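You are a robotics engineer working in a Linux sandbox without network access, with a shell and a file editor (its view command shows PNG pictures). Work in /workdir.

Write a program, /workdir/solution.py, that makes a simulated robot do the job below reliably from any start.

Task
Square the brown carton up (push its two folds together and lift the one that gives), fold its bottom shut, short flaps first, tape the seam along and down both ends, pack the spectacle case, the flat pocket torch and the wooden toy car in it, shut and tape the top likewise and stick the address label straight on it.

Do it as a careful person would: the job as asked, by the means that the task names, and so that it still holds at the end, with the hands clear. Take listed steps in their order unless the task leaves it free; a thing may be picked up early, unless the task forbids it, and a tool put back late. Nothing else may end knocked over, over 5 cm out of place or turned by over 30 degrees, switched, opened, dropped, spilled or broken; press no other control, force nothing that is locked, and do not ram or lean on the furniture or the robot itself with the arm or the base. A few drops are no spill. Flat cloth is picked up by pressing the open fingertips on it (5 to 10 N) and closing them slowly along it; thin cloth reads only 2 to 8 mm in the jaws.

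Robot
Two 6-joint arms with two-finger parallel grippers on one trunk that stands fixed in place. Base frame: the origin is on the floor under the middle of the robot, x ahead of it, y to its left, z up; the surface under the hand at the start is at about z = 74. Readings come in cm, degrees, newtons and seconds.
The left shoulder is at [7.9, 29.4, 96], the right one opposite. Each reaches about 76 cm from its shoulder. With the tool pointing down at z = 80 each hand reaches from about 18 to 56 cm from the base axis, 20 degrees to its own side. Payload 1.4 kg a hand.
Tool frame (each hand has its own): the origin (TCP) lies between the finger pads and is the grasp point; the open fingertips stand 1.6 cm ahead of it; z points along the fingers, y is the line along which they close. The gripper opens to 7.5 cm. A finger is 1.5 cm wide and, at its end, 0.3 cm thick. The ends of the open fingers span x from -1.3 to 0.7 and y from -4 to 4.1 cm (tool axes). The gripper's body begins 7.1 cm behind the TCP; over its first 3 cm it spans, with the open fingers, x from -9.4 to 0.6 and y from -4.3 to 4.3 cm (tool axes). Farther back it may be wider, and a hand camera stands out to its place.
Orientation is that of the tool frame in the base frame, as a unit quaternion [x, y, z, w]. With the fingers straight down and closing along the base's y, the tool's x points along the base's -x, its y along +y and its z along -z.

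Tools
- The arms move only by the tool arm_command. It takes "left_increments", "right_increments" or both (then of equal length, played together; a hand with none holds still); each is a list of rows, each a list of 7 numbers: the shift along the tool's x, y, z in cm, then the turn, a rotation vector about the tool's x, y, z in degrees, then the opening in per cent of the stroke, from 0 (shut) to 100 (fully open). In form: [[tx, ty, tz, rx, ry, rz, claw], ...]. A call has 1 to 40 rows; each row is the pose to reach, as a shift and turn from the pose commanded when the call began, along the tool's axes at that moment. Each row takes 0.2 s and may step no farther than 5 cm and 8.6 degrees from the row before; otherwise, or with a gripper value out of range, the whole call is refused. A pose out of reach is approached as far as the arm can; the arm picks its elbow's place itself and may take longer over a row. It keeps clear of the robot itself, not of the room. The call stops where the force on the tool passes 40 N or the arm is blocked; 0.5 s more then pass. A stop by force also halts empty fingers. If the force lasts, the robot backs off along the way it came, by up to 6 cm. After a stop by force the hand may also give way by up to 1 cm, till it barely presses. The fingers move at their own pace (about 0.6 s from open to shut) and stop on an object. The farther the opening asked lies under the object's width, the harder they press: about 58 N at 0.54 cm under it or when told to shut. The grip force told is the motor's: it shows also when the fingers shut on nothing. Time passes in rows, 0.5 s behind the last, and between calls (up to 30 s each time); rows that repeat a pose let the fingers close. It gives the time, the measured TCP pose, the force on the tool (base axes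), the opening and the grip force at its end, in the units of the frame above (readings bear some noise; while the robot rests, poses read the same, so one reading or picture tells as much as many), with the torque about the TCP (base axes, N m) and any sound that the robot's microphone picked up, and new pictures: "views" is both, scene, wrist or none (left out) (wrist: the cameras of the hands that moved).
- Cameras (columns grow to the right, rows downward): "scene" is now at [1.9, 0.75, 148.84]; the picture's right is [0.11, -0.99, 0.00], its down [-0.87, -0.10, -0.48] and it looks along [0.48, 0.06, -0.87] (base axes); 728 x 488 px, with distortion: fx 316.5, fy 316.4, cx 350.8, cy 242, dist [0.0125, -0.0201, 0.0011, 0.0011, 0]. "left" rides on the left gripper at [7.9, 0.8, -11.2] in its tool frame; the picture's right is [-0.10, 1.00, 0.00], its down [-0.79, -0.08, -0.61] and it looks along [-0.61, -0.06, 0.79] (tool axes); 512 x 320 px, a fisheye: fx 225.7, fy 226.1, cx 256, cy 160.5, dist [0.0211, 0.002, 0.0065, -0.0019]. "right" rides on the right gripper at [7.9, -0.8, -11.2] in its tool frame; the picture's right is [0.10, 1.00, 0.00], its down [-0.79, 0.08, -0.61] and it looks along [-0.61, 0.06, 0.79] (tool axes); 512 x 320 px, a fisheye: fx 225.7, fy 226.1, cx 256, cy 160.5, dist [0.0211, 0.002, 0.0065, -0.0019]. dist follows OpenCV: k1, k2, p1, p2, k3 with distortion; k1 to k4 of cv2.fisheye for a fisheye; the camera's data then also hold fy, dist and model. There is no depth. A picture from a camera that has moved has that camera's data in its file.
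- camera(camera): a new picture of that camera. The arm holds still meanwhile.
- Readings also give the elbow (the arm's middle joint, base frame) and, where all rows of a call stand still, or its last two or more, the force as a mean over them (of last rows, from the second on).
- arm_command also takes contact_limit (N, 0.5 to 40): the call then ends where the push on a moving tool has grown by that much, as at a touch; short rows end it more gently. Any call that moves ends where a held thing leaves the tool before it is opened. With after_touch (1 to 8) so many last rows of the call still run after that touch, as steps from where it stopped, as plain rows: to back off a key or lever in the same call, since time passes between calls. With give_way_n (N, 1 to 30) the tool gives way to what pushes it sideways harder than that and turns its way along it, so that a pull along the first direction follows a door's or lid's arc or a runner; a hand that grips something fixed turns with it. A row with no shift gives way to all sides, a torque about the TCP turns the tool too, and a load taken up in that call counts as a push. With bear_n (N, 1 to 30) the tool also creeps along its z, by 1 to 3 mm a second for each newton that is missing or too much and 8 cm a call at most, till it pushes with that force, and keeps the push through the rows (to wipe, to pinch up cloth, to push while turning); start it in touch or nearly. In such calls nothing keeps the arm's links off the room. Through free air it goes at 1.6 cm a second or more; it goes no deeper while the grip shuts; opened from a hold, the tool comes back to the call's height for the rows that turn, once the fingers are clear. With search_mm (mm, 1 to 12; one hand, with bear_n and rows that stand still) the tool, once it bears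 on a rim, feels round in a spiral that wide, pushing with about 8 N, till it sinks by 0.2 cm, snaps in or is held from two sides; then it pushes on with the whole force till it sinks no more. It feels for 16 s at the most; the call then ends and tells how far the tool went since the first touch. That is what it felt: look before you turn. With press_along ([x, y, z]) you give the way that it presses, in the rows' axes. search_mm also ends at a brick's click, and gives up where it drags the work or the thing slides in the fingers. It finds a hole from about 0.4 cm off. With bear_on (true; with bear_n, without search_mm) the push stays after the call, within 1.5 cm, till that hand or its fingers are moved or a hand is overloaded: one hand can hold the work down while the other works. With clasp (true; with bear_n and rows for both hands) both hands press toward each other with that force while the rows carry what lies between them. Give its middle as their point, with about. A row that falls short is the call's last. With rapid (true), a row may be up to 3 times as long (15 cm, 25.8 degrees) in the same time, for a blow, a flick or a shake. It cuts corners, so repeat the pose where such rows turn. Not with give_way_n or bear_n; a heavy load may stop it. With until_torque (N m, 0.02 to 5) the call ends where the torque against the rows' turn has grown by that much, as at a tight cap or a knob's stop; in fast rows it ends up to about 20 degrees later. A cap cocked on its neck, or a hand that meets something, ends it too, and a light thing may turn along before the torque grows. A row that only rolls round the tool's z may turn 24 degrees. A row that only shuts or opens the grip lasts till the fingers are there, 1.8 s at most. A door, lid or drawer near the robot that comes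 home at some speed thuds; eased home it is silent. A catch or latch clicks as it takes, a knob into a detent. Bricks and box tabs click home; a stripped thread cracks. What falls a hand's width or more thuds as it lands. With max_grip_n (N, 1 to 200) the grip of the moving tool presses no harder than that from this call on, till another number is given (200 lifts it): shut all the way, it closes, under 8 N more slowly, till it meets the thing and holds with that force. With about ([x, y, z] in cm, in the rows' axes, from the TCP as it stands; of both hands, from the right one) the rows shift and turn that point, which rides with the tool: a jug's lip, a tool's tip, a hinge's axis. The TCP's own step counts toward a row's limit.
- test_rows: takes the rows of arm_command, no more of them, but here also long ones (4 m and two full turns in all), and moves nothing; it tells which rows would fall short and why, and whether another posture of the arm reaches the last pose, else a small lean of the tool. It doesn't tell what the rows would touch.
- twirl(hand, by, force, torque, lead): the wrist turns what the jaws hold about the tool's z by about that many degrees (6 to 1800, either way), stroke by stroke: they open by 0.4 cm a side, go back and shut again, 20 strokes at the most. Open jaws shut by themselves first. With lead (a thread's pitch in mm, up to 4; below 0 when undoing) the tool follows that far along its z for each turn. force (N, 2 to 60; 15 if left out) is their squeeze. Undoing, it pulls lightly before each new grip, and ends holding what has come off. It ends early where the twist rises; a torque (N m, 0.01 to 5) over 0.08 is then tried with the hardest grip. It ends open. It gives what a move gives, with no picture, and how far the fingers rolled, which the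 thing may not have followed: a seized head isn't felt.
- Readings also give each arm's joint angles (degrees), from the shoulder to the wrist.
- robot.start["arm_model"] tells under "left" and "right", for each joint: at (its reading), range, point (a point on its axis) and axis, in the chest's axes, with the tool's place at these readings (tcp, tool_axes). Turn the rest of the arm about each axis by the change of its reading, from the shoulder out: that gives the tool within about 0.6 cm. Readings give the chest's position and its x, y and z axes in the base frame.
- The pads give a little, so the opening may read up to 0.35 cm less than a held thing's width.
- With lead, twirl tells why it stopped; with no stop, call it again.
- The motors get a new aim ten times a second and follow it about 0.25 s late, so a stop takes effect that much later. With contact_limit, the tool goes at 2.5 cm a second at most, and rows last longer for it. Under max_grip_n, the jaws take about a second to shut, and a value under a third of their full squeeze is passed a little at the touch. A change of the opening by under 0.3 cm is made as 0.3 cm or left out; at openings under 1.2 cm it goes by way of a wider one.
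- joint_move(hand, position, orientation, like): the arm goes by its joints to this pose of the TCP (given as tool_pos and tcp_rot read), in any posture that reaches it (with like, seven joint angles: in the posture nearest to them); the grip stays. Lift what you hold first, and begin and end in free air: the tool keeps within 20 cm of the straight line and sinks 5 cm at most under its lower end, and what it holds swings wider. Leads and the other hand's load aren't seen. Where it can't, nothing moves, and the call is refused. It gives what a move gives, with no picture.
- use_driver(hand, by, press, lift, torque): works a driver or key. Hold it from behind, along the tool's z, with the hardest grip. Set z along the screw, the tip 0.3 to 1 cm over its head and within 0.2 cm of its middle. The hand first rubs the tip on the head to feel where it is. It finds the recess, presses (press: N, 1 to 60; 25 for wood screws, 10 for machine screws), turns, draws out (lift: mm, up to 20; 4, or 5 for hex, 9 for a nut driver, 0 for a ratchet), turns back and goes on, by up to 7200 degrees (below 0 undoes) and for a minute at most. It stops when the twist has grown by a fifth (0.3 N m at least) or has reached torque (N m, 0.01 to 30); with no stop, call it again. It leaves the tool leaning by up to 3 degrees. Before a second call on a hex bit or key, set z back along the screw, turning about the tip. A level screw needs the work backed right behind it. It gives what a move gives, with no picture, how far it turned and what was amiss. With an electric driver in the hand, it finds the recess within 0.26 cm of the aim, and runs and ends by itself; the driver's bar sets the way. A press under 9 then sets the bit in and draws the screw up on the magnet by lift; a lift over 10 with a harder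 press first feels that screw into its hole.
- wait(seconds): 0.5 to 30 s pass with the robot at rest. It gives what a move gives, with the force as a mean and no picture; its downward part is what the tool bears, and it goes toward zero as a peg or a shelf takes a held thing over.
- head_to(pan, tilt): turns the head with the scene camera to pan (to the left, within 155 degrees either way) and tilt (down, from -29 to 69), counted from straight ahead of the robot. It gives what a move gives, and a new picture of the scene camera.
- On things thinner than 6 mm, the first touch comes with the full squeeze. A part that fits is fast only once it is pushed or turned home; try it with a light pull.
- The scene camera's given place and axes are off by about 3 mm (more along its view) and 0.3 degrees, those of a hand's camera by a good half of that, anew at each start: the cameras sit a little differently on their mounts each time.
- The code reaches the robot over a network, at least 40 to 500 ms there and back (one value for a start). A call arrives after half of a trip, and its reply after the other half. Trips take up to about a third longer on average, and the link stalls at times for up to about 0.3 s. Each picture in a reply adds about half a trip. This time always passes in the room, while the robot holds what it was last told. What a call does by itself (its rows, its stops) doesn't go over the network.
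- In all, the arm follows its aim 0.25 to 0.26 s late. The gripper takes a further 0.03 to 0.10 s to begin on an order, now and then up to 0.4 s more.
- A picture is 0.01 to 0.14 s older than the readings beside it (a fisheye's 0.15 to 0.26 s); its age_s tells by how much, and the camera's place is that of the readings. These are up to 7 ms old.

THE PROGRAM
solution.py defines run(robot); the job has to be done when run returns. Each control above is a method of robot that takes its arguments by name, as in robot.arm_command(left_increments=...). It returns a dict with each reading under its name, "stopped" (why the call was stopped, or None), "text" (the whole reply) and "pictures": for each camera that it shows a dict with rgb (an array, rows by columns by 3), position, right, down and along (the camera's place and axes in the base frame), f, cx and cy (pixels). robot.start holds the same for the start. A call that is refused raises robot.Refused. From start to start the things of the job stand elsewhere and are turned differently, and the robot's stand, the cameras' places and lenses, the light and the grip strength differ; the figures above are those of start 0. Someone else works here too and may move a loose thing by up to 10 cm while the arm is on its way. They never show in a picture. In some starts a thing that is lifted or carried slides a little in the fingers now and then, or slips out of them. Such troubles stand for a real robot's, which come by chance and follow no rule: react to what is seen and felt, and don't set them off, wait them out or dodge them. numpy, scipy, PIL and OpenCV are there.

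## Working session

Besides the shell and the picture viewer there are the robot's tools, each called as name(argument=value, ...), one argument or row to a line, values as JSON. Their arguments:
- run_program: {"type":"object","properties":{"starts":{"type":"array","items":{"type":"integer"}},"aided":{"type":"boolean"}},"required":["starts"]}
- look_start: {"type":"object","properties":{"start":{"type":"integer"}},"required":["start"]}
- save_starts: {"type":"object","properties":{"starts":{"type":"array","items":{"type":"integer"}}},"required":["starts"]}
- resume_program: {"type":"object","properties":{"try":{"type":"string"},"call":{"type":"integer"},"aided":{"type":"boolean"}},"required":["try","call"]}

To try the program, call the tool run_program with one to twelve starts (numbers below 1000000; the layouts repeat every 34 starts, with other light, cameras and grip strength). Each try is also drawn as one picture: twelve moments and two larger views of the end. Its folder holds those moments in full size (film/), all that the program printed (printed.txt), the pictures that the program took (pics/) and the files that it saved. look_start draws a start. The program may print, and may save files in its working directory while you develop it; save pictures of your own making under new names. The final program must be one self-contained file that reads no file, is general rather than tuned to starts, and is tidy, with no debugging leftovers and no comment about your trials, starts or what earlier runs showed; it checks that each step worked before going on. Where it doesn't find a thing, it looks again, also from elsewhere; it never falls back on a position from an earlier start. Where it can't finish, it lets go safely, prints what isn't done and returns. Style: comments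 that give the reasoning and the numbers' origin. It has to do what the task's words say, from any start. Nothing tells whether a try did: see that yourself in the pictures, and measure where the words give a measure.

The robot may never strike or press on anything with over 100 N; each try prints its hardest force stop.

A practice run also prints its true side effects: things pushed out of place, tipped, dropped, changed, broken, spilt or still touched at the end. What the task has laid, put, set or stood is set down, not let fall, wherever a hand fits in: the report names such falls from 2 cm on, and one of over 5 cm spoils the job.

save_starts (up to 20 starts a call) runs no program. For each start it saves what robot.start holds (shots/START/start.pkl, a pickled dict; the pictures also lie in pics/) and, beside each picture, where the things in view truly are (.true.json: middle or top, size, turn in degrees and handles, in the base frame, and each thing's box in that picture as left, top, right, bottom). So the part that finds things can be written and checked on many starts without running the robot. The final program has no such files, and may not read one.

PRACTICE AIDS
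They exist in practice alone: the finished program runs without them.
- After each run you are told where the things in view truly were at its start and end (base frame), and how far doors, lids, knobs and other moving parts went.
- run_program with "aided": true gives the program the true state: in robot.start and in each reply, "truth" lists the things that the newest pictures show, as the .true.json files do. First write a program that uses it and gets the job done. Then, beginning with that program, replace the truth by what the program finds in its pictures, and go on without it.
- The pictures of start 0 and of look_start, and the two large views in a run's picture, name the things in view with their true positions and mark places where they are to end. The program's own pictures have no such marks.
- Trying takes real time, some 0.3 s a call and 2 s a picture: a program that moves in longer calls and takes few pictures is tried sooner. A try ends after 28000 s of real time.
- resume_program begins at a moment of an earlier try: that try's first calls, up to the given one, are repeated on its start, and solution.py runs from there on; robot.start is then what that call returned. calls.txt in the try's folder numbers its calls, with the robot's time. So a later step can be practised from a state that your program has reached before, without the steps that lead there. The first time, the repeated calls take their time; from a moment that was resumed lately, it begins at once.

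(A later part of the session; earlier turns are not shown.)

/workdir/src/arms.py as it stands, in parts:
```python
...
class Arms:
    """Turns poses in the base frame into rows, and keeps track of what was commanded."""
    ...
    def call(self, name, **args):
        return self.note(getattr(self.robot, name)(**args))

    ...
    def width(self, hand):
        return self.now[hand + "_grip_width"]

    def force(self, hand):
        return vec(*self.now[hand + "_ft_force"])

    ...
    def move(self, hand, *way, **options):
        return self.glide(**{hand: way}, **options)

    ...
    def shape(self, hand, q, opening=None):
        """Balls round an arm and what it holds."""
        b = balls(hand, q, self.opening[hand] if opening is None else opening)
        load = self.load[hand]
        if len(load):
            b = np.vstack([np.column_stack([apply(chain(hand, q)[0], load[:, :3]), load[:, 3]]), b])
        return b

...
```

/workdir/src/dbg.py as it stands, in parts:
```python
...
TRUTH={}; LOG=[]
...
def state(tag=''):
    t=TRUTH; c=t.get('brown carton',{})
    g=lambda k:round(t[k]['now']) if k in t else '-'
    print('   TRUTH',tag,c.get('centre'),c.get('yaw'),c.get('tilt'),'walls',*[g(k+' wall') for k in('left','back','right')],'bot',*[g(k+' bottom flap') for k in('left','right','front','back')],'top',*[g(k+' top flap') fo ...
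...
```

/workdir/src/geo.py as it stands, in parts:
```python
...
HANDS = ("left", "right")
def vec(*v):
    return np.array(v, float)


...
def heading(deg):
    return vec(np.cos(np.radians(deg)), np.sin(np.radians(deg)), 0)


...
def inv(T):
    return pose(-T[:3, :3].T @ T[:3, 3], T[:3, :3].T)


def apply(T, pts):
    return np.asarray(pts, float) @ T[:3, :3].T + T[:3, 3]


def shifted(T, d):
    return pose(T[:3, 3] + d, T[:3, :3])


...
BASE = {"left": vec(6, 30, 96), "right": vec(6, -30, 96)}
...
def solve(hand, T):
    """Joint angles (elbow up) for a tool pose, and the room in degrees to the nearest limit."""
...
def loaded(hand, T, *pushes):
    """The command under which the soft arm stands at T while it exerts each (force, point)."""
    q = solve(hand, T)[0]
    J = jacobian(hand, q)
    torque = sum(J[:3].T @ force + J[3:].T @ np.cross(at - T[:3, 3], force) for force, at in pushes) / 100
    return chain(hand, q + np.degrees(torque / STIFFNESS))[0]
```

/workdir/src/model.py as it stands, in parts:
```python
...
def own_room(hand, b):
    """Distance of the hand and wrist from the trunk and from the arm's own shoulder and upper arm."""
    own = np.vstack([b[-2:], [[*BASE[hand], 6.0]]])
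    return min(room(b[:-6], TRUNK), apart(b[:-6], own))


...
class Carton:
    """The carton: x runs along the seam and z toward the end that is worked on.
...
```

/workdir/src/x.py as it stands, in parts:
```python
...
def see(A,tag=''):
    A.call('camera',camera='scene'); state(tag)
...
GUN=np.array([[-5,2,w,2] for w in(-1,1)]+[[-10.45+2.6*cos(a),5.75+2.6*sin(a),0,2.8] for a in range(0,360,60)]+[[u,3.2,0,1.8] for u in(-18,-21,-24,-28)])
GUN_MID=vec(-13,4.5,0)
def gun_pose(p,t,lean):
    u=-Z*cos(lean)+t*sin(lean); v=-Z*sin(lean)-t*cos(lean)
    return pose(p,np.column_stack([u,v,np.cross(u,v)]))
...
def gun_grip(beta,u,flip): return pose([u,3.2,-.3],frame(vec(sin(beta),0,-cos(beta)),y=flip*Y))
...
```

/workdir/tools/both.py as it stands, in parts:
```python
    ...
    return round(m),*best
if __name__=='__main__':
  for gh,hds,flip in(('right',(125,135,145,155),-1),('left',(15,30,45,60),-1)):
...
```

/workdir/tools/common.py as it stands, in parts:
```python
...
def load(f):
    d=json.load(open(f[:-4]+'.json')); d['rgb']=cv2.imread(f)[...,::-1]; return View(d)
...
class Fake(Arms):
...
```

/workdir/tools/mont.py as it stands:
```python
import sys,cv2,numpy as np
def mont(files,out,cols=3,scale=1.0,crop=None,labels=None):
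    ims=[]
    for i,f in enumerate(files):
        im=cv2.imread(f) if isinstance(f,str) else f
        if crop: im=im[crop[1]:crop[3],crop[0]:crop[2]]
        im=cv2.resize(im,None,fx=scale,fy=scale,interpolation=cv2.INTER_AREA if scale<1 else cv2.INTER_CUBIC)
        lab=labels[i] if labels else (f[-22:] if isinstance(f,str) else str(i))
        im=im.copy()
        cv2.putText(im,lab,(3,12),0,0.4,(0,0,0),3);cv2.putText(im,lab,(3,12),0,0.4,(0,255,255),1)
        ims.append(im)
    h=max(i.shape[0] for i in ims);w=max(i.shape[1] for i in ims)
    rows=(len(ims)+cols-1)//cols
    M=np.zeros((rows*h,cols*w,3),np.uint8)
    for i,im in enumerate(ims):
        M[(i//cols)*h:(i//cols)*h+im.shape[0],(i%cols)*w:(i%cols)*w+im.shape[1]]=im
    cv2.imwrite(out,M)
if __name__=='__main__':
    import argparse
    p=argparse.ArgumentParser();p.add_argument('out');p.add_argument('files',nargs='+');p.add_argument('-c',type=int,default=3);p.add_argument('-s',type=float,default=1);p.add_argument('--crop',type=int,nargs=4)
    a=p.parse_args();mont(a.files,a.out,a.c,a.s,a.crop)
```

View /workdir/view/m.png

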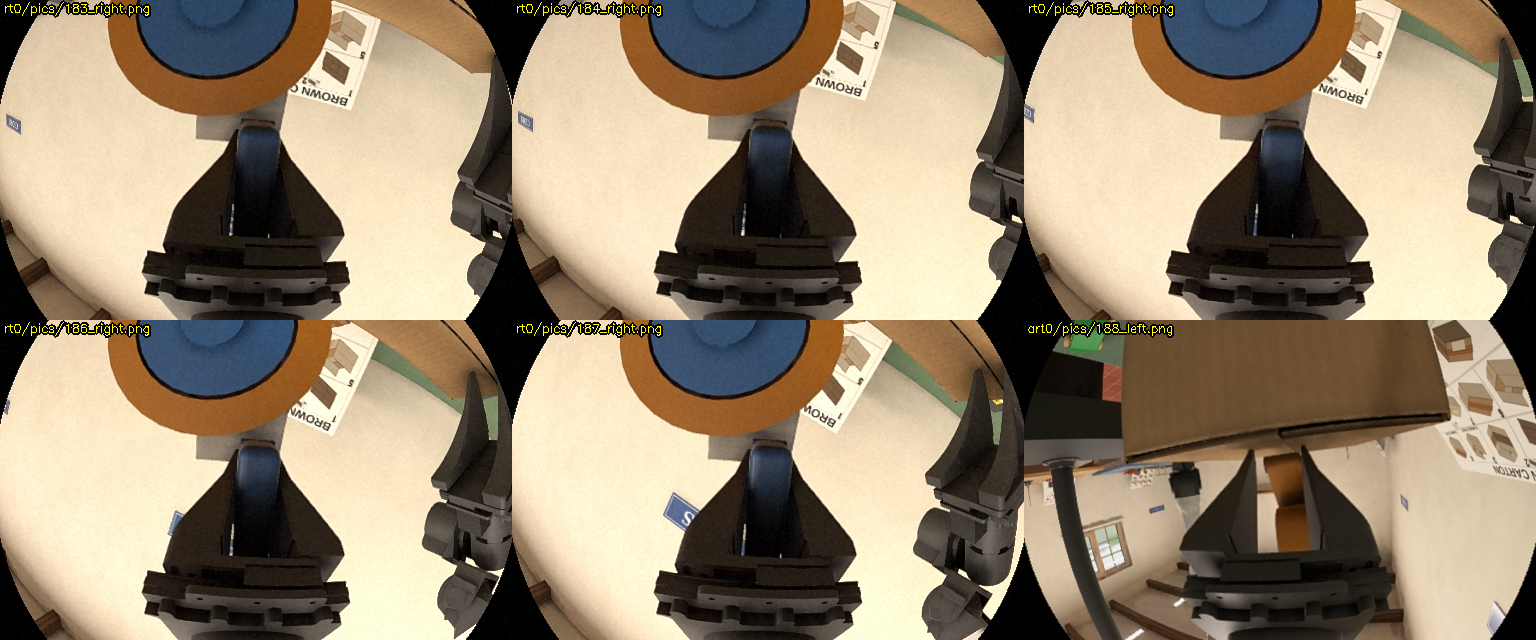

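View /workdir/runs/032_start0/film.png

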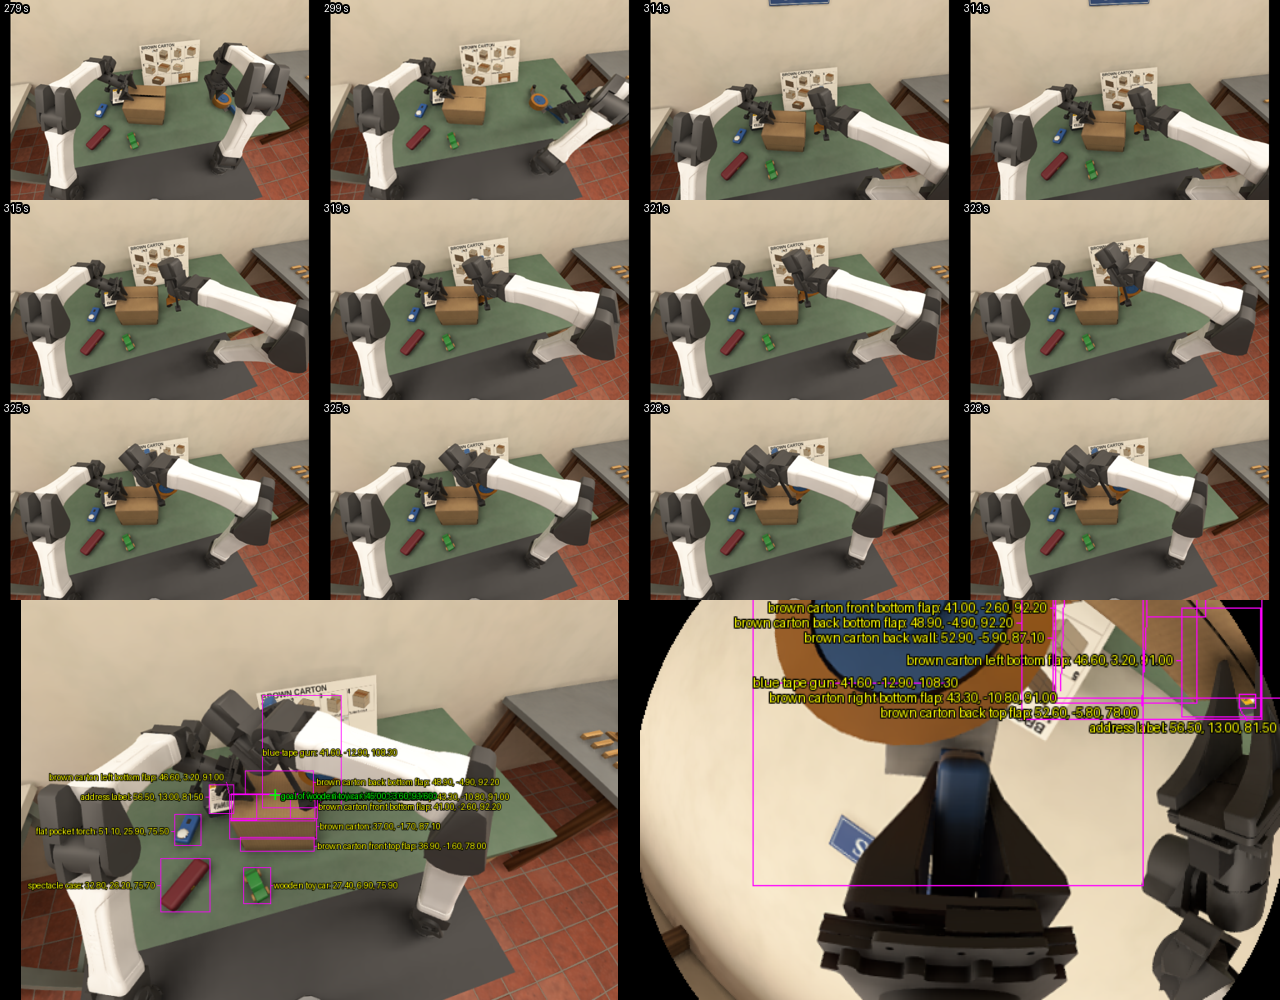

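```bash
cd /workdir; cat src/x.py - > src/e19.py <<'E'
def main(robot):
    A=Arms(robot); h='right'; H=KEEP['H']; K=Carton(KEEP['KT'])
    t=-K.seam; o=K.middle+5.4*Z
    def at(s,z,lean,F=0*Z):
        G=gun_pose(o+s*t+z*Z,t,lean); return loaded(h,G@H,(F,G[:3,3]),(4.5*Z,apply(G,GUN_MID)))
    def tell(tag):
        G=A.at(h)@inv(H); d=G[:3,3]-o
        print(tag,'roller s,n,z',np.round([d@t,d@np.cross(Z,t),d[2]],1),'lean',round(np.degrees(np.arcsin(G[:3,0]@t))),'F',np.round([A.force(h)@t,A.force(h)@np.cross(Z,t),A.force(h)[2]]),A.now['text'][-0:0],[(k,v) for k,v in TRUTH.items() if 'tape' in k and 'gun' not in k]); state()
    A.move(h,at(-2,1.2,-8,-6*Z+2*t),step=.7,hold=3,views='scene'); tell('top')
    A.move(h,at(-4,6,-8),step=1,views='scene'); tell('lift')
    A.call('camera',camera='left')
    A.move(h,at(-24,6,-8),step=1.5,views='scene'); tell('back')
    A.call('camera',camera='left')
E
./build e19 032 && ./py tools/dry.py 032
```

```text
top roller s,n,z [-6.4  1.3  0.8] lean -16 F [-0.  2.  4.]  []
lift roller s,n,z [-9.2 -0.1  7.4] lean -19 F [-0.  2.  4.]  []
back roller s,n,z [-28.5  -0.7  11.7] lean -18 F [-0.  2.  4.]  []resume 032_start0 140 logidx 8
```

```bash
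cd /workdir; tail -3 runs/032_start0/calls.txt
```

```text
138 325.3 s arm_command
139 327.6 s arm_command
140 327.8 s camera
```

resume_program(
  try="032_start0",
  call=140,
  aided=true,
)

```text
start 0: the program ran to its end; ended at 335 s after 5 calls; force stops 0; side effects: lost carton front bottom is still touched; lost gun is still touched; picture: runs/033_start0/film.png
truly, at the start (base frame, cm): brown carton middle [37.0, -12.0, 74.2], turned -90.0 degrees; spectacle case middle [32.8, 26.2, 75.7], turned -44.0 degrees; brown carton inside top [32.5, -12.0, 82.3], turned -90.0 degrees; flat pocket torch middle [51.1, 25.9, 75.5], turned 157.0 degrees; wooden toy car middle [27.4, 6.9, 75.9], turned -165.0 degrees; address label middle [56.5, 13.0, 81.5], turned -90.0 degrees; brown carton left bottom flap middle [28.3, -9.0, 74.8], turned to 0.0 degrees (shut 90.0, open 0.0); brown carton front bottom flap middle [27.9, -12.0, 74.2], turned to 0.0 degrees (shut 90.0, open 0.0); brown carton left wall middle [37.0, -9.0, 74.8], turned to 2.0 degrees (shut 90.0, open 0.0); brown carton back bottom flap middle [27.9, -28.0, 75.1], turned to 0.0 degrees (shut 90.0, open 0.0); label feeder middle [59.1, 13.0, 77.7], turned -90.0 degrees; brown carton left top flap middle [45.7, -9.0, 74.8], turned to 0.0 degrees (shut 90.0, open 0.0); brown carton back wall middle [37.0, -28.0, 75.1], turned to 178.0 degrees (shut 90.0, open 0.0); brown carton front top flap middle [46.1, -12.0, 74.2], turned to 0.0 degrees (shut 90.0, open 0.0); brown carton back top flap middle [46.1, -28.0, 75.1], turned to 0.0 degrees (shut 90.0, open 0.0)
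truly, at the end (base frame, cm): brown carton middle [36.8, -1.6, 87.1], turned -104.0 degrees; spectacle case middle [32.8, 26.2, 75.7], turned -44.0 degrees; brown carton inside top [44.7, -3.5, 91.6], turned -104.0 degrees; flat pocket torch middle [51.1, 25.9, 75.5], turned 157.0 degrees; wooden toy car middle [27.4, 6.9, 75.9], turned -165.0 degrees; address label middle [56.5, 13.0, 81.5], turned -90.0 degrees; brown carton left bottom flap middle [46.3, 3.3, 90.9], turned to 102.9 degrees (shut 90.0, open 0.0); blue tape gun middle [37.8, -29.6, 112.8], turned -120.0 degrees; brown carton front bottom flap middle [40.7, -2.6, 92.2], turned to 90.8 degrees (shut 90.0, open 0.0); brown carton left wall middle [47.4, 7.1, 87.1], turned to 88.6 degrees (shut 90.0, open 0.0); brown carton back bottom flap middle [48.6, -4.9, 92.2], turned to 90.7 degrees (shut 90.0, open 0.0); brown carton back wall middle [52.6, -5.8, 87.1], turned to 91.4 degrees (shut 90.0, open 0.0); brown carton right bottom flap middle [43.1, -10.8, 91.0], turned to 102.3 degrees (shut 90.0, open 0.0); brown carton left top flap middle [47.4, 7.2, 78.4], turned to -1.1 degrees (shut 90.0, open 0.0); brown carton front top flap middle [36.8, -1.6, 78.0], turned to 0.1 degrees (shut 90.0, open 0.0); brown carton back top flap middle [52.4, -5.8, 78.0], turned to 2.3 degrees (shut 90.0, open 0.0)
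truly, parts that move: brown carton left bottom flap turns from 90 (shut) to 0 (open) degrees: 0 at the start, 0 to 102.9 on the way, 102.9 at the end; brown carton front bottom flap turns from 90 (shut) to 0 (open) degrees: 0 at the start, 0 to 90.8 on the way, 90.8 at the end; brown carton left wall turns from 90 (shut) to 0 (open) degrees: 2 at the start, 2 to 88.6 on the way, 88.6 at the end; brown carton back bottom flap turns from 90 (shut) to 0 (open) degrees: 0 at the start, 0 to 90.8 on the way, 90.7 at the end; brown carton left top flap turns from 90 (shut) to 0 (open) degrees: 0 at the start, -1.1 to 0 on the way, -1.1 at the end; brown carton back wall turns from 90 (shut) to 0 (open) degrees: 178 at the start, 91.4 to 178 on the way, 91.4 at the end; brown carton front top flap turns from 90 (shut) to 0 (open) degrees: 0 at the start, -1.7 to 3.3 on the way, 0.1 at the end; brown carton back top flap turns from 90 (shut) to 0 (open) degrees: 0 at the start, -0.9 to 4.1 on the way, 2.3 at the end
```

```bash
cd /workdir; ./show 220; d=$(./last); ls $d/pics | grep png | tail -8; ./py tools/mont.py view/m.png $(ls $d/pics/*_scene.png | tail -3) -c 3 -s 2 --crop 200 80 460 340;  ./py tools/mont.py view/n.png $(ls $d/pics/*_left.png | tail -2) -c 2 -s 2 --crop 130 60 390 260
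```

```text
#1 t330 r [ 44.   -5.4 113.4] e [-0.1 -0.2  0.1] 0 F [1. 0. 1.] w 2.17  heard: rip
top roller s,n,z [-0.2  0.3  1.2] lean -5 F [ 1. -1.  1.]  []
   TRUTH  [36.8, -1.6, 87.1] -104.0 90 walls 89 91 - bot 103 102 91 91 top -1 - 0 3
lift roller s,n,z [-3.4  0.2  6.4] lean -6 F [-1.  1. -7.]  []
   TRUTH  [36.8, -1.6, 87.1] -104.0 90 walls 89 91 - bot 103 102 91 91 top -1 - 0 2
#4 t335 r [ 38.6 -27.5 118.7] e [-0.4  0.1 -1. ] 3 F [ 2.  2. -2.] w 2.17  heard: snap
back roller s,n,z [-23.7  -0.    6.4] lean -7 F [ 2. -1. -2.]  []
   TRUTH  [36.8, -1.6, 87.1] -104.0 90 walls 89 91 - bot 103 102 91 91 top -1 - 0 2
190_left.png
191_scene.png
192_scene.png
193_left.png
194_scene.png
195_left.png
```

View /workdir/view/m.png

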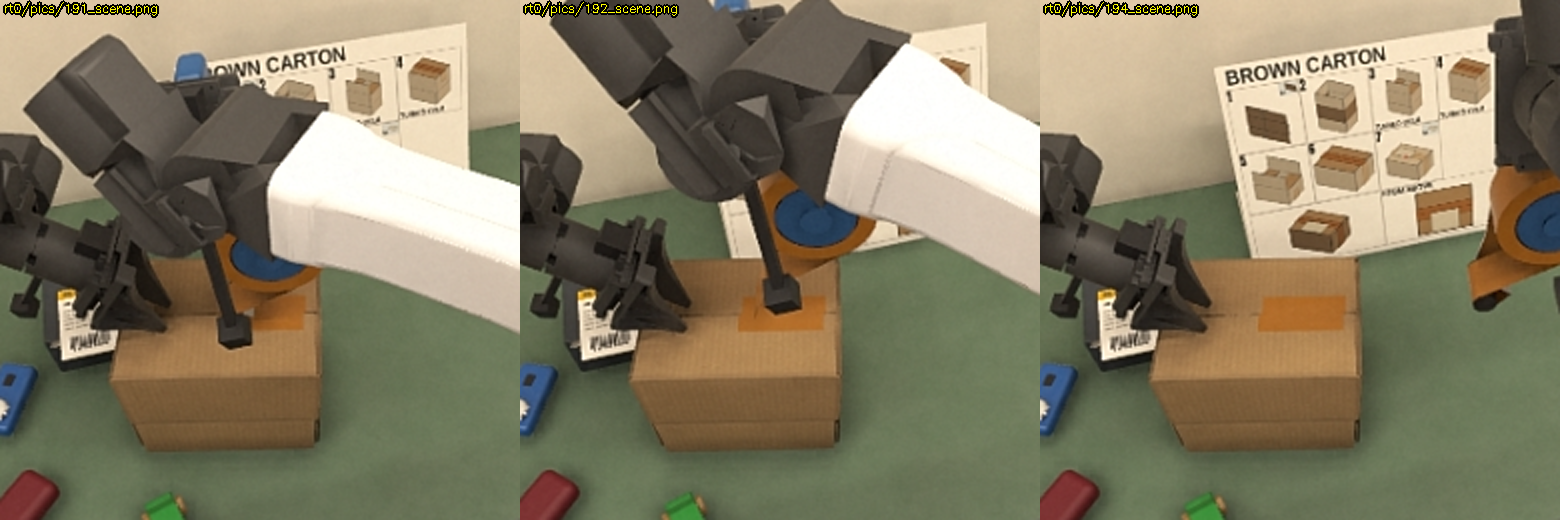

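```bash
cd /workdir
cat src/x.py - > src/e20.py <<'E'
def main(robot):
    A=Arms(robot); h='right'; H=KEEP['H']; K=Carton(KEEP['KT'])
    t=-K.seam; o=K.middle+5.4*Z
    def at(s,z,lean,F=0*Z):
        G=gun_pose(o+s*t+z*Z,t,lean); return loaded(h,G@H,(F,G[:3,3]),(4.5*Z,apply(G,GUN_MID)))
    def tell(tag):
        G=A.at(h)@inv(H); d=G[:3,3]-o
        print(tag,'roller s,n,z',np.round([d@t,d@np.cross(Z,t),d[2]],1),'lean',round(np.degrees(np.arcsin(G[:3,0]@t))),'F',np.round([A.force(h)@t,A.force(h)@np.cross(Z,t),A.force(h)[2]]),A.width(h))
    for lean in range(-10,91,10): print(lean,[round(solve(h,at(-12,z,lean,F*t))[1]) for z in(-5,0) for F in(0,6)])
    for lean,F in((0,3),(0,7),(15,3),(15,7),(30,3),(30,7)):
        if solve(h,at(-12,-5,lean,F*t))[1]<1: continue
        A.move(h,at(-14.5,-5,lean),step=2,turn=5)
        A.move(h,at(-12,-5,lean,F*t),step=1,hold=2); tell(f'{lean} {F} wall')
        A.move(h,at(-12,-1.5,lean,F*t),step=.5); tell('   up')
        if 'rip' in A.now['text']: break
        A.move(h,at(-14.5,-1.5,lean),step=2)
    else: return
    A.move(h,at(-12,0,lean,F*t),at(-11.5,1.5,lean,2*t),step=.5); tell('corner')
    A.move(h,at(-9,1.2,lean,-3*Z+t),at(-6,1.2,lean,-6*Z+t),step=.5); tell('top')
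    A.move(h,at(-8,6,0),at(-24,6,0),step=1.5,views='scene'); tell('back'); state()
E
./build e20 033 && ./py tools/dry.py 033 | head -20
```

```text
-10 [32, 38, 32, 38]
0 [42, 47, 42, 47]
10 [44, 44, 53, 56]
20 [35, 35, 46, 47]
30 [26, 26, 37, 38]
40 [18, 18, 28, 28]
50 [9, 9, 19, 19]
60 [3, 2, 10, 10]
70 [-11, -10, 3, 3]
80 [-43, -42, -18, -18]
90 [-60, -60, -50, -50]
0 3 wall roller s,n,z [-7.4  0.2 -3.2] lean 8 F [ 2. -1. -2.] 0.0
   up roller s,n,z [-7.5  0.1  0.3] lean 8 F [ 2. -1. -2.] 0.0
0 7 wall roller s,n,z [-2.5 -0.1 -0.7] lean 17 F [ 2. -1. -2.] 0.0
   up roller s,n,z [-2.6 -0.2  2.7] lean 17 F [ 2. -1. -2.] 0.0
15 3 wall roller s,n,z [-8.   0.1 -2. ] lean 23 F [ 2. -1. -2.] 0.0
   up roller s,n,z [-8.   0.   1.5] lean 23 F [ 2. -1. -2.] 0.0
15 7 wall roller s,n,z [-4.3  0.3  0.7] lean 30 F [ 2. -1. -2.] 0.0
   up roller s,n,z [-4.4  0.2  4.2] lean 30 F [ 2. -1. -2.] 0.0
30 3 wall roller s,n,z [-9.2  0.7 -1.8] lean 36 F [ 2. -1. -2.] 0.0resume 033_start0 145 logidx 5
```

resume_program(
  try="033_start0",
  call=145,
  aided=true,
)

```text
start 0: the program ran to its end; ended at 350 s after 6 calls; force stops 0; side effects: lost carton front bottom is still touched; lost gun is still touched; picture: runs/034_start0/film.png
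truly, at the start (base frame, cm): brown carton middle [37.0, -12.0, 74.2], turned -90.0 degrees; spectacle case middle [32.8, 26.2, 75.7], turned -44.0 degrees; brown carton inside top [32.5, -12.0, 82.3], turned -90.0 degrees; flat pocket torch middle [51.1, 25.9, 75.5], turned 157.0 degrees; wooden toy car middle [27.4, 6.9, 75.9], turned -165.0 degrees; address label middle [56.5, 13.0, 81.5], turned -90.0 degrees; brown carton left bottom flap middle [28.3, -9.0, 74.8], turned to 0.0 degrees (shut 90.0, open 0.0); brown carton front bottom flap middle [27.9, -12.0, 74.2], turned to 0.0 degrees (shut 90.0, open 0.0); brown carton left wall middle [37.0, -9.0, 74.8], turned to 2.0 degrees (shut 90.0, open 0.0); brown carton back bottom flap middle [27.9, -28.0, 75.1], turned to 0.0 degrees (shut 90.0, open 0.0); label feeder middle [59.1, 13.0, 77.7], turned -90.0 degrees; brown carton left top flap middle [45.7, -9.0, 74.8], turned to 0.0 degrees (shut 90.0, open 0.0); brown carton back wall middle [37.0, -28.0, 75.1], turned to 178.0 degrees (shut 90.0, open 0.0); brown carton front top flap middle [46.1, -12.0, 74.2], turned to 0.0 degrees (shut 90.0, open 0.0); brown carton back top flap middle [46.1, -28.0, 75.1], turned to 0.0 degrees (shut 90.0, open 0.0)
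truly, at the end (base frame, cm): brown carton middle [36.7, -1.6, 87.1], turned -104.0 degrees; spectacle case middle [32.8, 26.2, 75.7], turned -44.0 degrees; brown carton inside top [44.7, -3.5, 91.6], turned -104.0 degrees; flat pocket torch middle [51.1, 25.9, 75.5], turned 157.0 degrees; wooden toy car middle [27.4, 6.9, 75.9], turned -165.0 degrees; address label middle [56.5, 13.0, 81.5], turned -90.0 degrees; brown carton left bottom flap middle [46.3, 3.3, 90.9], turned to 102.9 degrees (shut 90.0, open 0.0); blue tape gun middle [37.1, -31.6, 111.9], turned 143.0 degrees; brown carton left wall middle [47.3, 7.2, 87.1], turned to 88.7 degrees (shut 90.0, open 0.0); brown carton front bottom flap middle [40.7, -2.5, 92.2], turned to 90.8 degrees (shut 90.0, open 0.0); brown carton back bottom flap middle [48.6, -4.8, 92.2], turned to 90.7 degrees (shut 90.0, open 0.0); brown carton back wall middle [52.6, -5.8, 87.1], turned to 91.3 degrees (shut 90.0, open 0.0); brown carton right bottom flap middle [43.0, -10.7, 91.0], turned to 102.3 degrees (shut 90.0, open 0.0); brown carton left top flap middle [47.3, 7.3, 78.4], turned to -1.1 degrees (shut 90.0, open 0.0); brown carton front top flap middle [36.8, -1.6, 78.0], turned to 0.5 degrees (shut 90.0, open 0.0); brown carton back top flap middle [52.4, -5.8, 78.0], turned to 1.8 degrees (shut 90.0, open 0.0)
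truly, parts that move: brown carton left bottom flap turns from 90 (shut) to 0 (open) degrees: 0 at the start, 0 to 102.9 on the way, 102.9 at the end; brown carton front bottom flap turns from 90 (shut) to 0 (open) degrees: 0 at the start, 0 to 90.8 on the way, 90.8 at the end; brown carton left wall turns from 90 (shut) to 0 (open) degrees: 2 at the start, 2 to 88.7 on the way, 88.7 at the end; brown carton back bottom flap turns from 90 (shut) to 0 (open) degrees: 0 at the start, 0 to 90.8 on the way, 90.7 at the end; brown carton left top flap turns from 90 (shut) to 0 (open) degrees: 0 at the start, -1.1 to 0 on the way, -1.1 at the end; brown carton back wall turns from 90 (shut) to 0 (open) degrees: 178 at the start, 91.3 to 178 on the way, 91.3 at the end; brown carton front top flap turns from 90 (shut) to 0 (open) degrees: 0 at the start, -1.7 to 0.5 on the way, 0.5 at the end; brown carton back top flap turns from 90 (shut) to 0 (open) degrees: 0 at the start, 0 to 4.1 on the way, 1.8 at the end
```

```bash
cd /workdir; ./show 220; d=$(./last); ./py tools/mont.py view/m.png $(ls $d/pics/*_scene.png | tail -1) -c 1 -s 2 --crop 200 80 520 340
```

```text
-10 [32, 38, 32, 38]
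0 [42, 47, 42, 47]
10 [44, 44, 53, 56]
20 [35, 35, 46, 47]
30 [26, 26, 37, 38]
40 [18, 18, 28, 28]
50 [9, 9, 19, 19]
60 [3, 2, 10, 10]
70 [-11, -10, 3, 3]
80 [-43, -42, -18, -18]
90 [-60, -60, -50, -50]
#2 t339 r [ 40.9 -18.2 107.5] e [-1.  -1.3 -1.7] 8 F [-1. -3. -6.] w 2.17  heard: rip
0 3 wall roller s,n,z [-11.2  -0.2  -4.4] lean 2 F [-3. -0. -6.] 2.17
   up roller s,n,z [-11.2  -0.1  -0.8] lean 2 F [-4.  1. -6.] 2.17
corner roller s,n,z [-8.7 -0.5  2.9] lean 5 F [-2. -0. -6.] 2.17
#5 t346 r [ 42.4 -12.4 113.3] e [0.2 0.1 0.5] 2 F [ 0. -1. -2.] w 2.17  heard: snap, rip
top roller s,n,z [-5.1 -0.   1.4] lean 2 F [-1. -0. -2.] 2.17
#6 t350 r [ 37.8 -30.2 118.2] e [-0.6  0.  -1.5] 3 F [ 1.  1. -2.] w 2.17  heard: snap
back roller s,n,z [-23.8  -0.    6.3] lean 1 F [ 1. -1. -2.] 2.17
   TRUTH  [36.7, -1.6, 87.1] -104.0 90 walls 89 91 - bot 103 102 91 91 top -1 - 0 2
```

View /workdir/view/m.png

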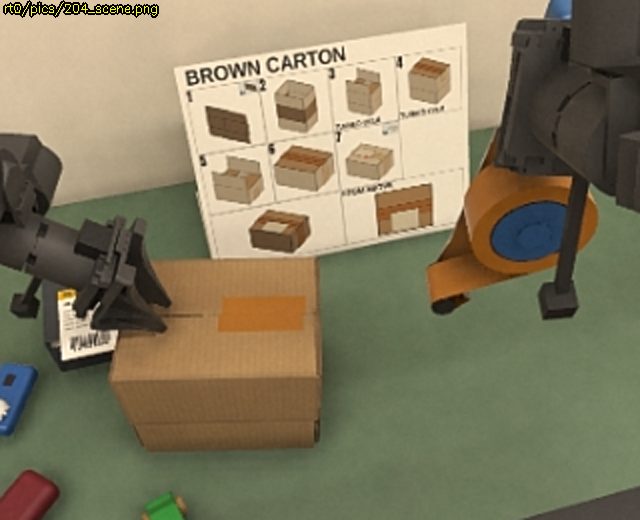

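```bash
cd /workdir
cat > /tmp/a.py <<'E'
from common import *
exec(open('/workdir/src/x.py').read())
A=Fake(); h='right'; A.opening[h]=2.2
H=gun_grip(20,-19.5,-1); A.load[h]=np.column_stack([apply(inv(H),GUN[:,:3]),GUN[:,3]])
def sc(o,t,s,z,lean,F):
    G=gun_pose(o+s*t+z*Z,t,lean); T=G@H; q,m=solve(h,T); m2=solve(h,loaded(h,T,(F*t,G[:3,3]),(4.5*Z,apply(G,GUN_MID))))[1]
    return min(m,m2),own_room(h,A.shape(h,q)),q
o=vec(44.5,-3.5,92.5); t=heading(76)
for lean in(-20,-30,-40,-50,-60): print(lean,[np.round(np.r_[sc(o,t,12.5,z,lean,-3)]).astype(int) for z in(1,-5)])
E
./py /tmp/a.py 2>&1 || (cp /tmp/a.py tools/_a.py; ./py tools/_a.py); cat py
```

```text
-20 [array([-49,  20,  59,  58, -76,  81, -69,  39]), array([-34,  18,  59,  63, -76,  76, -69,  39])]
-30 [array([-72,  17,  60,  61, -76,  87, -72,  40]), array([-58,  16,  60,  66, -76,  82, -72,  40])]
-40 [array([-92,  15,  61,  65, -76,  94, -75,  41]), array([-81,  14,  61,  70, -76,  90, -75,  41])]
-50 [array([-112,   13,   62,   69,  -76,  103,  -77,   45]), array([-102,   12,   62,   74,  -76,   99,  -77,   45])]
-60 [array([-130,   11,   62,   74,  -76,  115,  -79,   51]), array([-122,   10,   62,   78,  -76,  110,  -79,   51])]
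#!/bin/bash
cd /workdir; PYTHONPATH=/workdir/tools:$PYTHONPATH exec python3 "$@"
```

```bash
cd /workdir; python3 - <<'E'
import json
for t in json.load(open('shots/0/pics/000_scene.true.json')):
    print({k:v for k,v in t.items() if k!='box'})
E
cat src/x.py - > src/e21.py <<'E'
def main(robot):
    A=Arms(robot); K=Carton(KEEP['KT'])
    P=A.at('left'); A.move('left',shifted(P,4*Z),shifted(P,9*Z-6*K.seam),step=1,views='scene'); state('free')
    A.call('wait',seconds=20); see(A,'20 s')
E
./build e21 031 132
```

```text
Traceback (most recent call last):
  File "<stdin>", line 3, in <module>
AttributeError: 'str' object has no attribute 'items'
resume 031_start0 132 logidx 15
```

resume_program(
  try="031_start0",
  call=132,
  aided=true,
)

```text
start 0: the program ran to its end; ended at 338 s after 3 calls; force stops 0; side effects: lost gun is still touched; picture: runs/035_start0/film.png
truly, at the start (base frame, cm): brown carton middle [37.0, -12.0, 74.2], turned -90.0 degrees; spectacle case middle [32.8, 26.2, 75.7], turned -44.0 degrees; brown carton inside top [32.5, -12.0, 82.3], turned -90.0 degrees; flat pocket torch middle [51.1, 25.9, 75.5], turned 157.0 degrees; wooden toy car middle [27.4, 6.9, 75.9], turned -165.0 degrees; address label middle [56.5, 13.0, 81.5], turned -90.0 degrees; brown carton left bottom flap middle [28.3, -9.0, 74.8], turned to 0.0 degrees (shut 90.0, open 0.0); brown carton front bottom flap middle [27.9, -12.0, 74.2], turned to 0.0 degrees (shut 90.0, open 0.0); brown carton left wall middle [37.0, -9.0, 74.8], turned to 2.0 degrees (shut 90.0, open 0.0); brown carton back bottom flap middle [27.9, -28.0, 75.1], turned to 0.0 degrees (shut 90.0, open 0.0); label feeder middle [59.1, 13.0, 77.7], turned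 -90.0 degrees; brown carton left top flap middle [45.7, -9.0, 74.8], turned to 0.0 degrees (shut 90.0, open 0.0); brown carton back wall middle [37.0, -28.0, 75.1], turned to 178.0 degrees (shut 90.0, open 0.0); brown carton front top flap middle [46.1, -12.0, 74.2], turned to 0.0 degrees (shut 90.0, open 0.0); brown carton back top flap middle [46.1, -28.0, 75.1], turned to 0.0 degrees (shut 90.0, open 0.0)
truly, at the end (base frame, cm): brown carton middle [36.5, -1.4, 87.1], turned -104.0 degrees; spectacle case middle [32.8, 26.2, 75.7], turned -44.0 degrees; brown carton inside top [44.4, -3.4, 91.6], turned -104.0 degrees; flat pocket torch middle [51.1, 25.9, 75.5], turned 157.0 degrees; wooden toy car middle [27.4, 6.9, 75.9], turned -165.0 degrees; address label middle [56.5, 13.0, 81.5], turned -90.0 degrees; blue tape gun middle [39.8, -23.3, 101.9], turned -113.0 degrees; brown carton left bottom flap middle [46.0, 3.3, 91.4], turned to 95.7 degrees (shut 90.0, open 0.0); brown carton front bottom flap middle [39.7, -2.2, 94.6], turned to 53.5 degrees (shut 90.0, open 0.0); brown carton back bottom flap middle [49.1, -5.0, 94.7], turned to 52.7 degrees (shut 90.0, open 0.0); brown carton left wall middle [47.0, 7.3, 87.1], turned to 88.2 degrees (shut 90.0, open 0.0); brown carton right bottom flap middle [42.8, -10.6, 91.0], turned to 102.3 degrees (shut 90.0, open 0.0); brown carton back wall middle [52.3, -5.8, 87.1], turned to 91.8 degrees (shut 90.0, open 0.0); brown carton right wall middle [41.7, -14.5, 87.1], turned to 88.2 degrees (shut 90.0, open 0.0); brown carton left top flap middle [47.1, 7.3, 78.4], turned to -1.1 degrees (shut 90.0, open 0.0); brown carton front top flap middle [36.6, -1.5, 78.0], turned to 1.7 degrees (shut 90.0, open 0.0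)
truly, parts that move: brown carton left bottom flap turns from 90 (shut) to 0 (open) degrees: 0 at the start, 0 to 96.3 on the way, 95.7 at the end; brown carton front bottom flap turns from 90 (shut) to 0 (open) degrees: 0 at the start, 0 to 90.6 on the way, 53.5 at the end; brown carton left wall turns from 90 (shut) to 0 (open) degrees: 2 at the start, 2 to 88.5 on the way, 88.2 at the end; brown carton back bottom flap turns from 90 (shut) to 0 (open) degrees: 0 at the start, 0 to 89.4 on the way, 52.7 at the end; brown carton left top flap turns from 90 (shut) to 0 (open) degrees: 0 at the start, -1.1 to 0 on the way, -1.1 at the end; brown carton back wall turns from 90 (shut) to 0 (open) degrees: 178 at the start, 91.5 to 178 on the way, 91.8 at the end; brown carton front top flap turns from 90 (shut) to 0 (open) degrees: 0 at the start, 0 to 3.3 on the way, 1.7 at the end; brown carton back top flap turns from 90 (shut) to 0 (open) degrees: 0 at the start, -0.9 to 0 on the way, -0.9 at the end
```

```bash
cd /workdir; ./show 220; grep -h "" runs/029*/calls.txt | tail -8
```

```text
  !! margin left -19.6 [-11.  53. -65. 108. -59.  96.]
#1 t317 l [ 46.4   7.  100.7] e [-0.8 -2.7 -2.2] 1 F [-3. -1. -1.] w 3.04  left hand out of reach, approached as far as the arm can: row 13 (row 13: joint 4 at its end (1 is at the shoulder); short by 0.9 cm and 0.0
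   TRUTH free [36.5, -1.4, 87.1] -104.0 90 walls 88 92 88 bot 96 102 54 53 top -1 - 2 -
   TRUTH 20 s [36.5, -1.4, 87.1] -104.0 90 walls 88 92 88 bot 96 102 54 53 top -1 - 2 -
110 263.6 s arm_command
111 265.1 s arm_command
112 266.7 s arm_command
113 270.5 s arm_command
114 274.4 s arm_command
115 276.8 s arm_command
116 279.0 s arm_command
117 281.2 s arm_command
```

```bash
cd /workdir; python3 - <<'E'
import json
d=json.load(open('shots/0/pics/000_scene.true.json')); print(d.keys())
for t in d[[k for k in d if isinstance(d[k],list)][0]]:
    print({k:v for k,v in t.items() if k!='box'})
E
cat > tools/lay.py <<'E'
from common import *
def things(n):
    out={}
    for f in glob.glob(f'/workdir/shots/{n}/pics/*.true.json'):
        d=json.load(open(f))
        for t in d[[k for k in d if isinstance(d[k],list)][0]]: out[t['name']]=t
    return out
if __name__=='__main__':
    S=2.0; W,Hh=260,170; im=np.full((Hh*6,W*6,3),255,np.uint8)
    for n in range(34):
        o=vec((n%6)*W,(n//6)*Hh)
        P=lambda p:tuple((o+vec((55-p[1])*S,(92-p[0])*S)).astype(int).tolist())
        def rect(c,yaw,a,b,col):
            u=heading(yaw);v=heading(yaw+90);c=vec(*c)
            cv2.polylines(im,[np.array([P(c+i*a/2*u+j*b/2*v) for i,j in((1,1),(1,-1),(-1,-1),(-1,1))])],True,col,1)
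        for k,t in things(n).items():
            if k=='brown carton': rect(vec(*t['centre'])+8*heading(t['yaw']),t['yaw'],38,26,(0,100,200))
            elif 'brown' not in k and 'size' in t: rect(t['centre'],t['yaw'],*t['size'][:2],(200,0,0) if 'gun' in k else (0,0,0))
        cv2.circle(im,P([46,-16]),2,(0,0,255),-1)
        for h in HANDS: cv2.circle(im,P(BASE[h]+10*X),3,(120,120,120),-1)
        cv2.putText(im,str(n),P([86,52]),0,.45,(0,0,0),1); cv2.rectangle(im,tuple(o.astype(int).tolist()),tuple((o+vec(W,Hh)).astype(int).tolist()),(200,200,200))
    cv2.imwrite('/workdir/view/lay.png',im)
E
./py tools/lay.py
```

```text
dict_keys(['time_s', 'things'])
{'name': 'brown carton', 'centre': [37.0, -12.0, 74.2], 'size': [22.0, 10.1, 0.4], 'yaw': -90.0, 'tilt': 0, 'foot_top_z': [74.0, 74.3]}
{'name': 'spectacle case', 'centre': [32.8, 26.2, 75.7], 'size': [14.8, 5.2, 3.4], 'yaw': -44.0, 'tilt': 0, 'foot_top_z': [74.0, 77.4]}
{'name': 'brown carton inside', 'top': [32.5, -12.0, 82.3], 'size': [20.8, 14.8], 'yaw': -90.0}
{'name': 'flat pocket torch', 'centre': [51.1, 25.9, 75.5], 'size': [10.0, 5.0, 3.0], 'yaw': 157.0, 'tilt': 0, 'foot_top_z': [74.0, 77.0]}
{'name': 'wooden toy car', 'centre': [27.4, 6.9, 75.9], 'size': [9.6, 4.9, 3.8], 'yaw': -165.0, 'tilt': 0, 'foot_top_z': [74.0, 77.8]}
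{'name': 'address label', 'centre': [56.5, 13.0, 81.5], 'size': [7.6, 11.4, 0.0], 'yaw': -90.0, 'tilt': 0, 'foot_top_z': [81.4, 81.6]}
{'name': 'brown carton left bottom flap', 'centre': [28.3, -9.0, 74.8], 'handles': [[25.0, -11.6, 74.9]], 'moves': 'turns', 'axis': [0.0, -1.0, 0.03], 'pivot': [32.3, -9.0, 74.8], 'now': 0.0, 'shut_open': [90.0, 0.0]}
{'name': 'brown carton front bottom flap', 'centre': [27.9, -12.0, 74.2], 'handles': [[24.6, -8.4, 74.2]], 'moves': 'turns', 'axis': [0.0, 1.0, 0.0], 'pivot': [31.9, -12.0, 74.2], 'now': 0.0, 'shut_open': [90.0, 0.0]}
{'name': 'brown carton left wall', 'centre': [37.0, -9.0, 74.8], 'moves': 'turns', 'axis': [-1.0, 0.0, 0.0], 'pivot': [37.0, -17.0, 74.9], 'now': 2.0, 'shut_open': [90.0, 0.0]}
{'name': 'brown carton back bottom flap', 'centre': [27.9, -28.0, 75.1], 'handles': [[24.6, -31.6, 75.1]], 'moves': 'turns', 'axis': [0.0, -1.0, 0.0], 'pivot': [31.9, -28.0, 75.1], 'now': 0.0, 'shut_open': [90.0, 0.0]}
{'name': 'label feeder', 'centre': [59.1, 13.0, 77.7], 'size': [12.0, 11.8, 7.5], 'yaw': -90.0, 'tilt': 0, 'foot_top_z': [74.0, 81.5]}
{'name': 'brown carton left top flap', 'centre': [45.7, -9.0, 74.8], 'handles': [[49.0, -9.0, 74.8]], 'moves': 'turns', 'axis': [0.0, 1.0, -0.03], 'pivot': [41.7, -9.0, 74.8], 'now': 0.0, 'shut_open': [90.0, 0.0]}
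{'name': 'brown carton back wall', 'centre': [37.0, -28.0, 75.1], 'moves': 'turns', 'axis': [-1.0, 0.0, 0.0], 'pivot': [37.0, -39.0, 74.9], 'now': 178.0, 'shut_open': [90.0, 0.0]}
{'name': 'brown carton front top flap', 'centre': [46.1, -12.0, 74.2], 'handles': [[49.4, -12.0, 74.2]], 'moves': 'turns', 'axis': [0.0, -1.0, 0.0], 'pivot': [42.1, -12.0, 74.2], 'now': 0.0, 'shut_open': [90.0, 0.0]}
{'name': 'brown carton back top flap', 'centre': [46.1, -28.0, 75.1], 'handles': [[49.4, -28.0, 75.1]], 'moves': 'turns', 'axis': [0.0, 1.0, 0.0], 'pivot': [42.1, -28.0, 75.1], 'now': 0.0, 'shut_open': [90.0, 0.0]}
```

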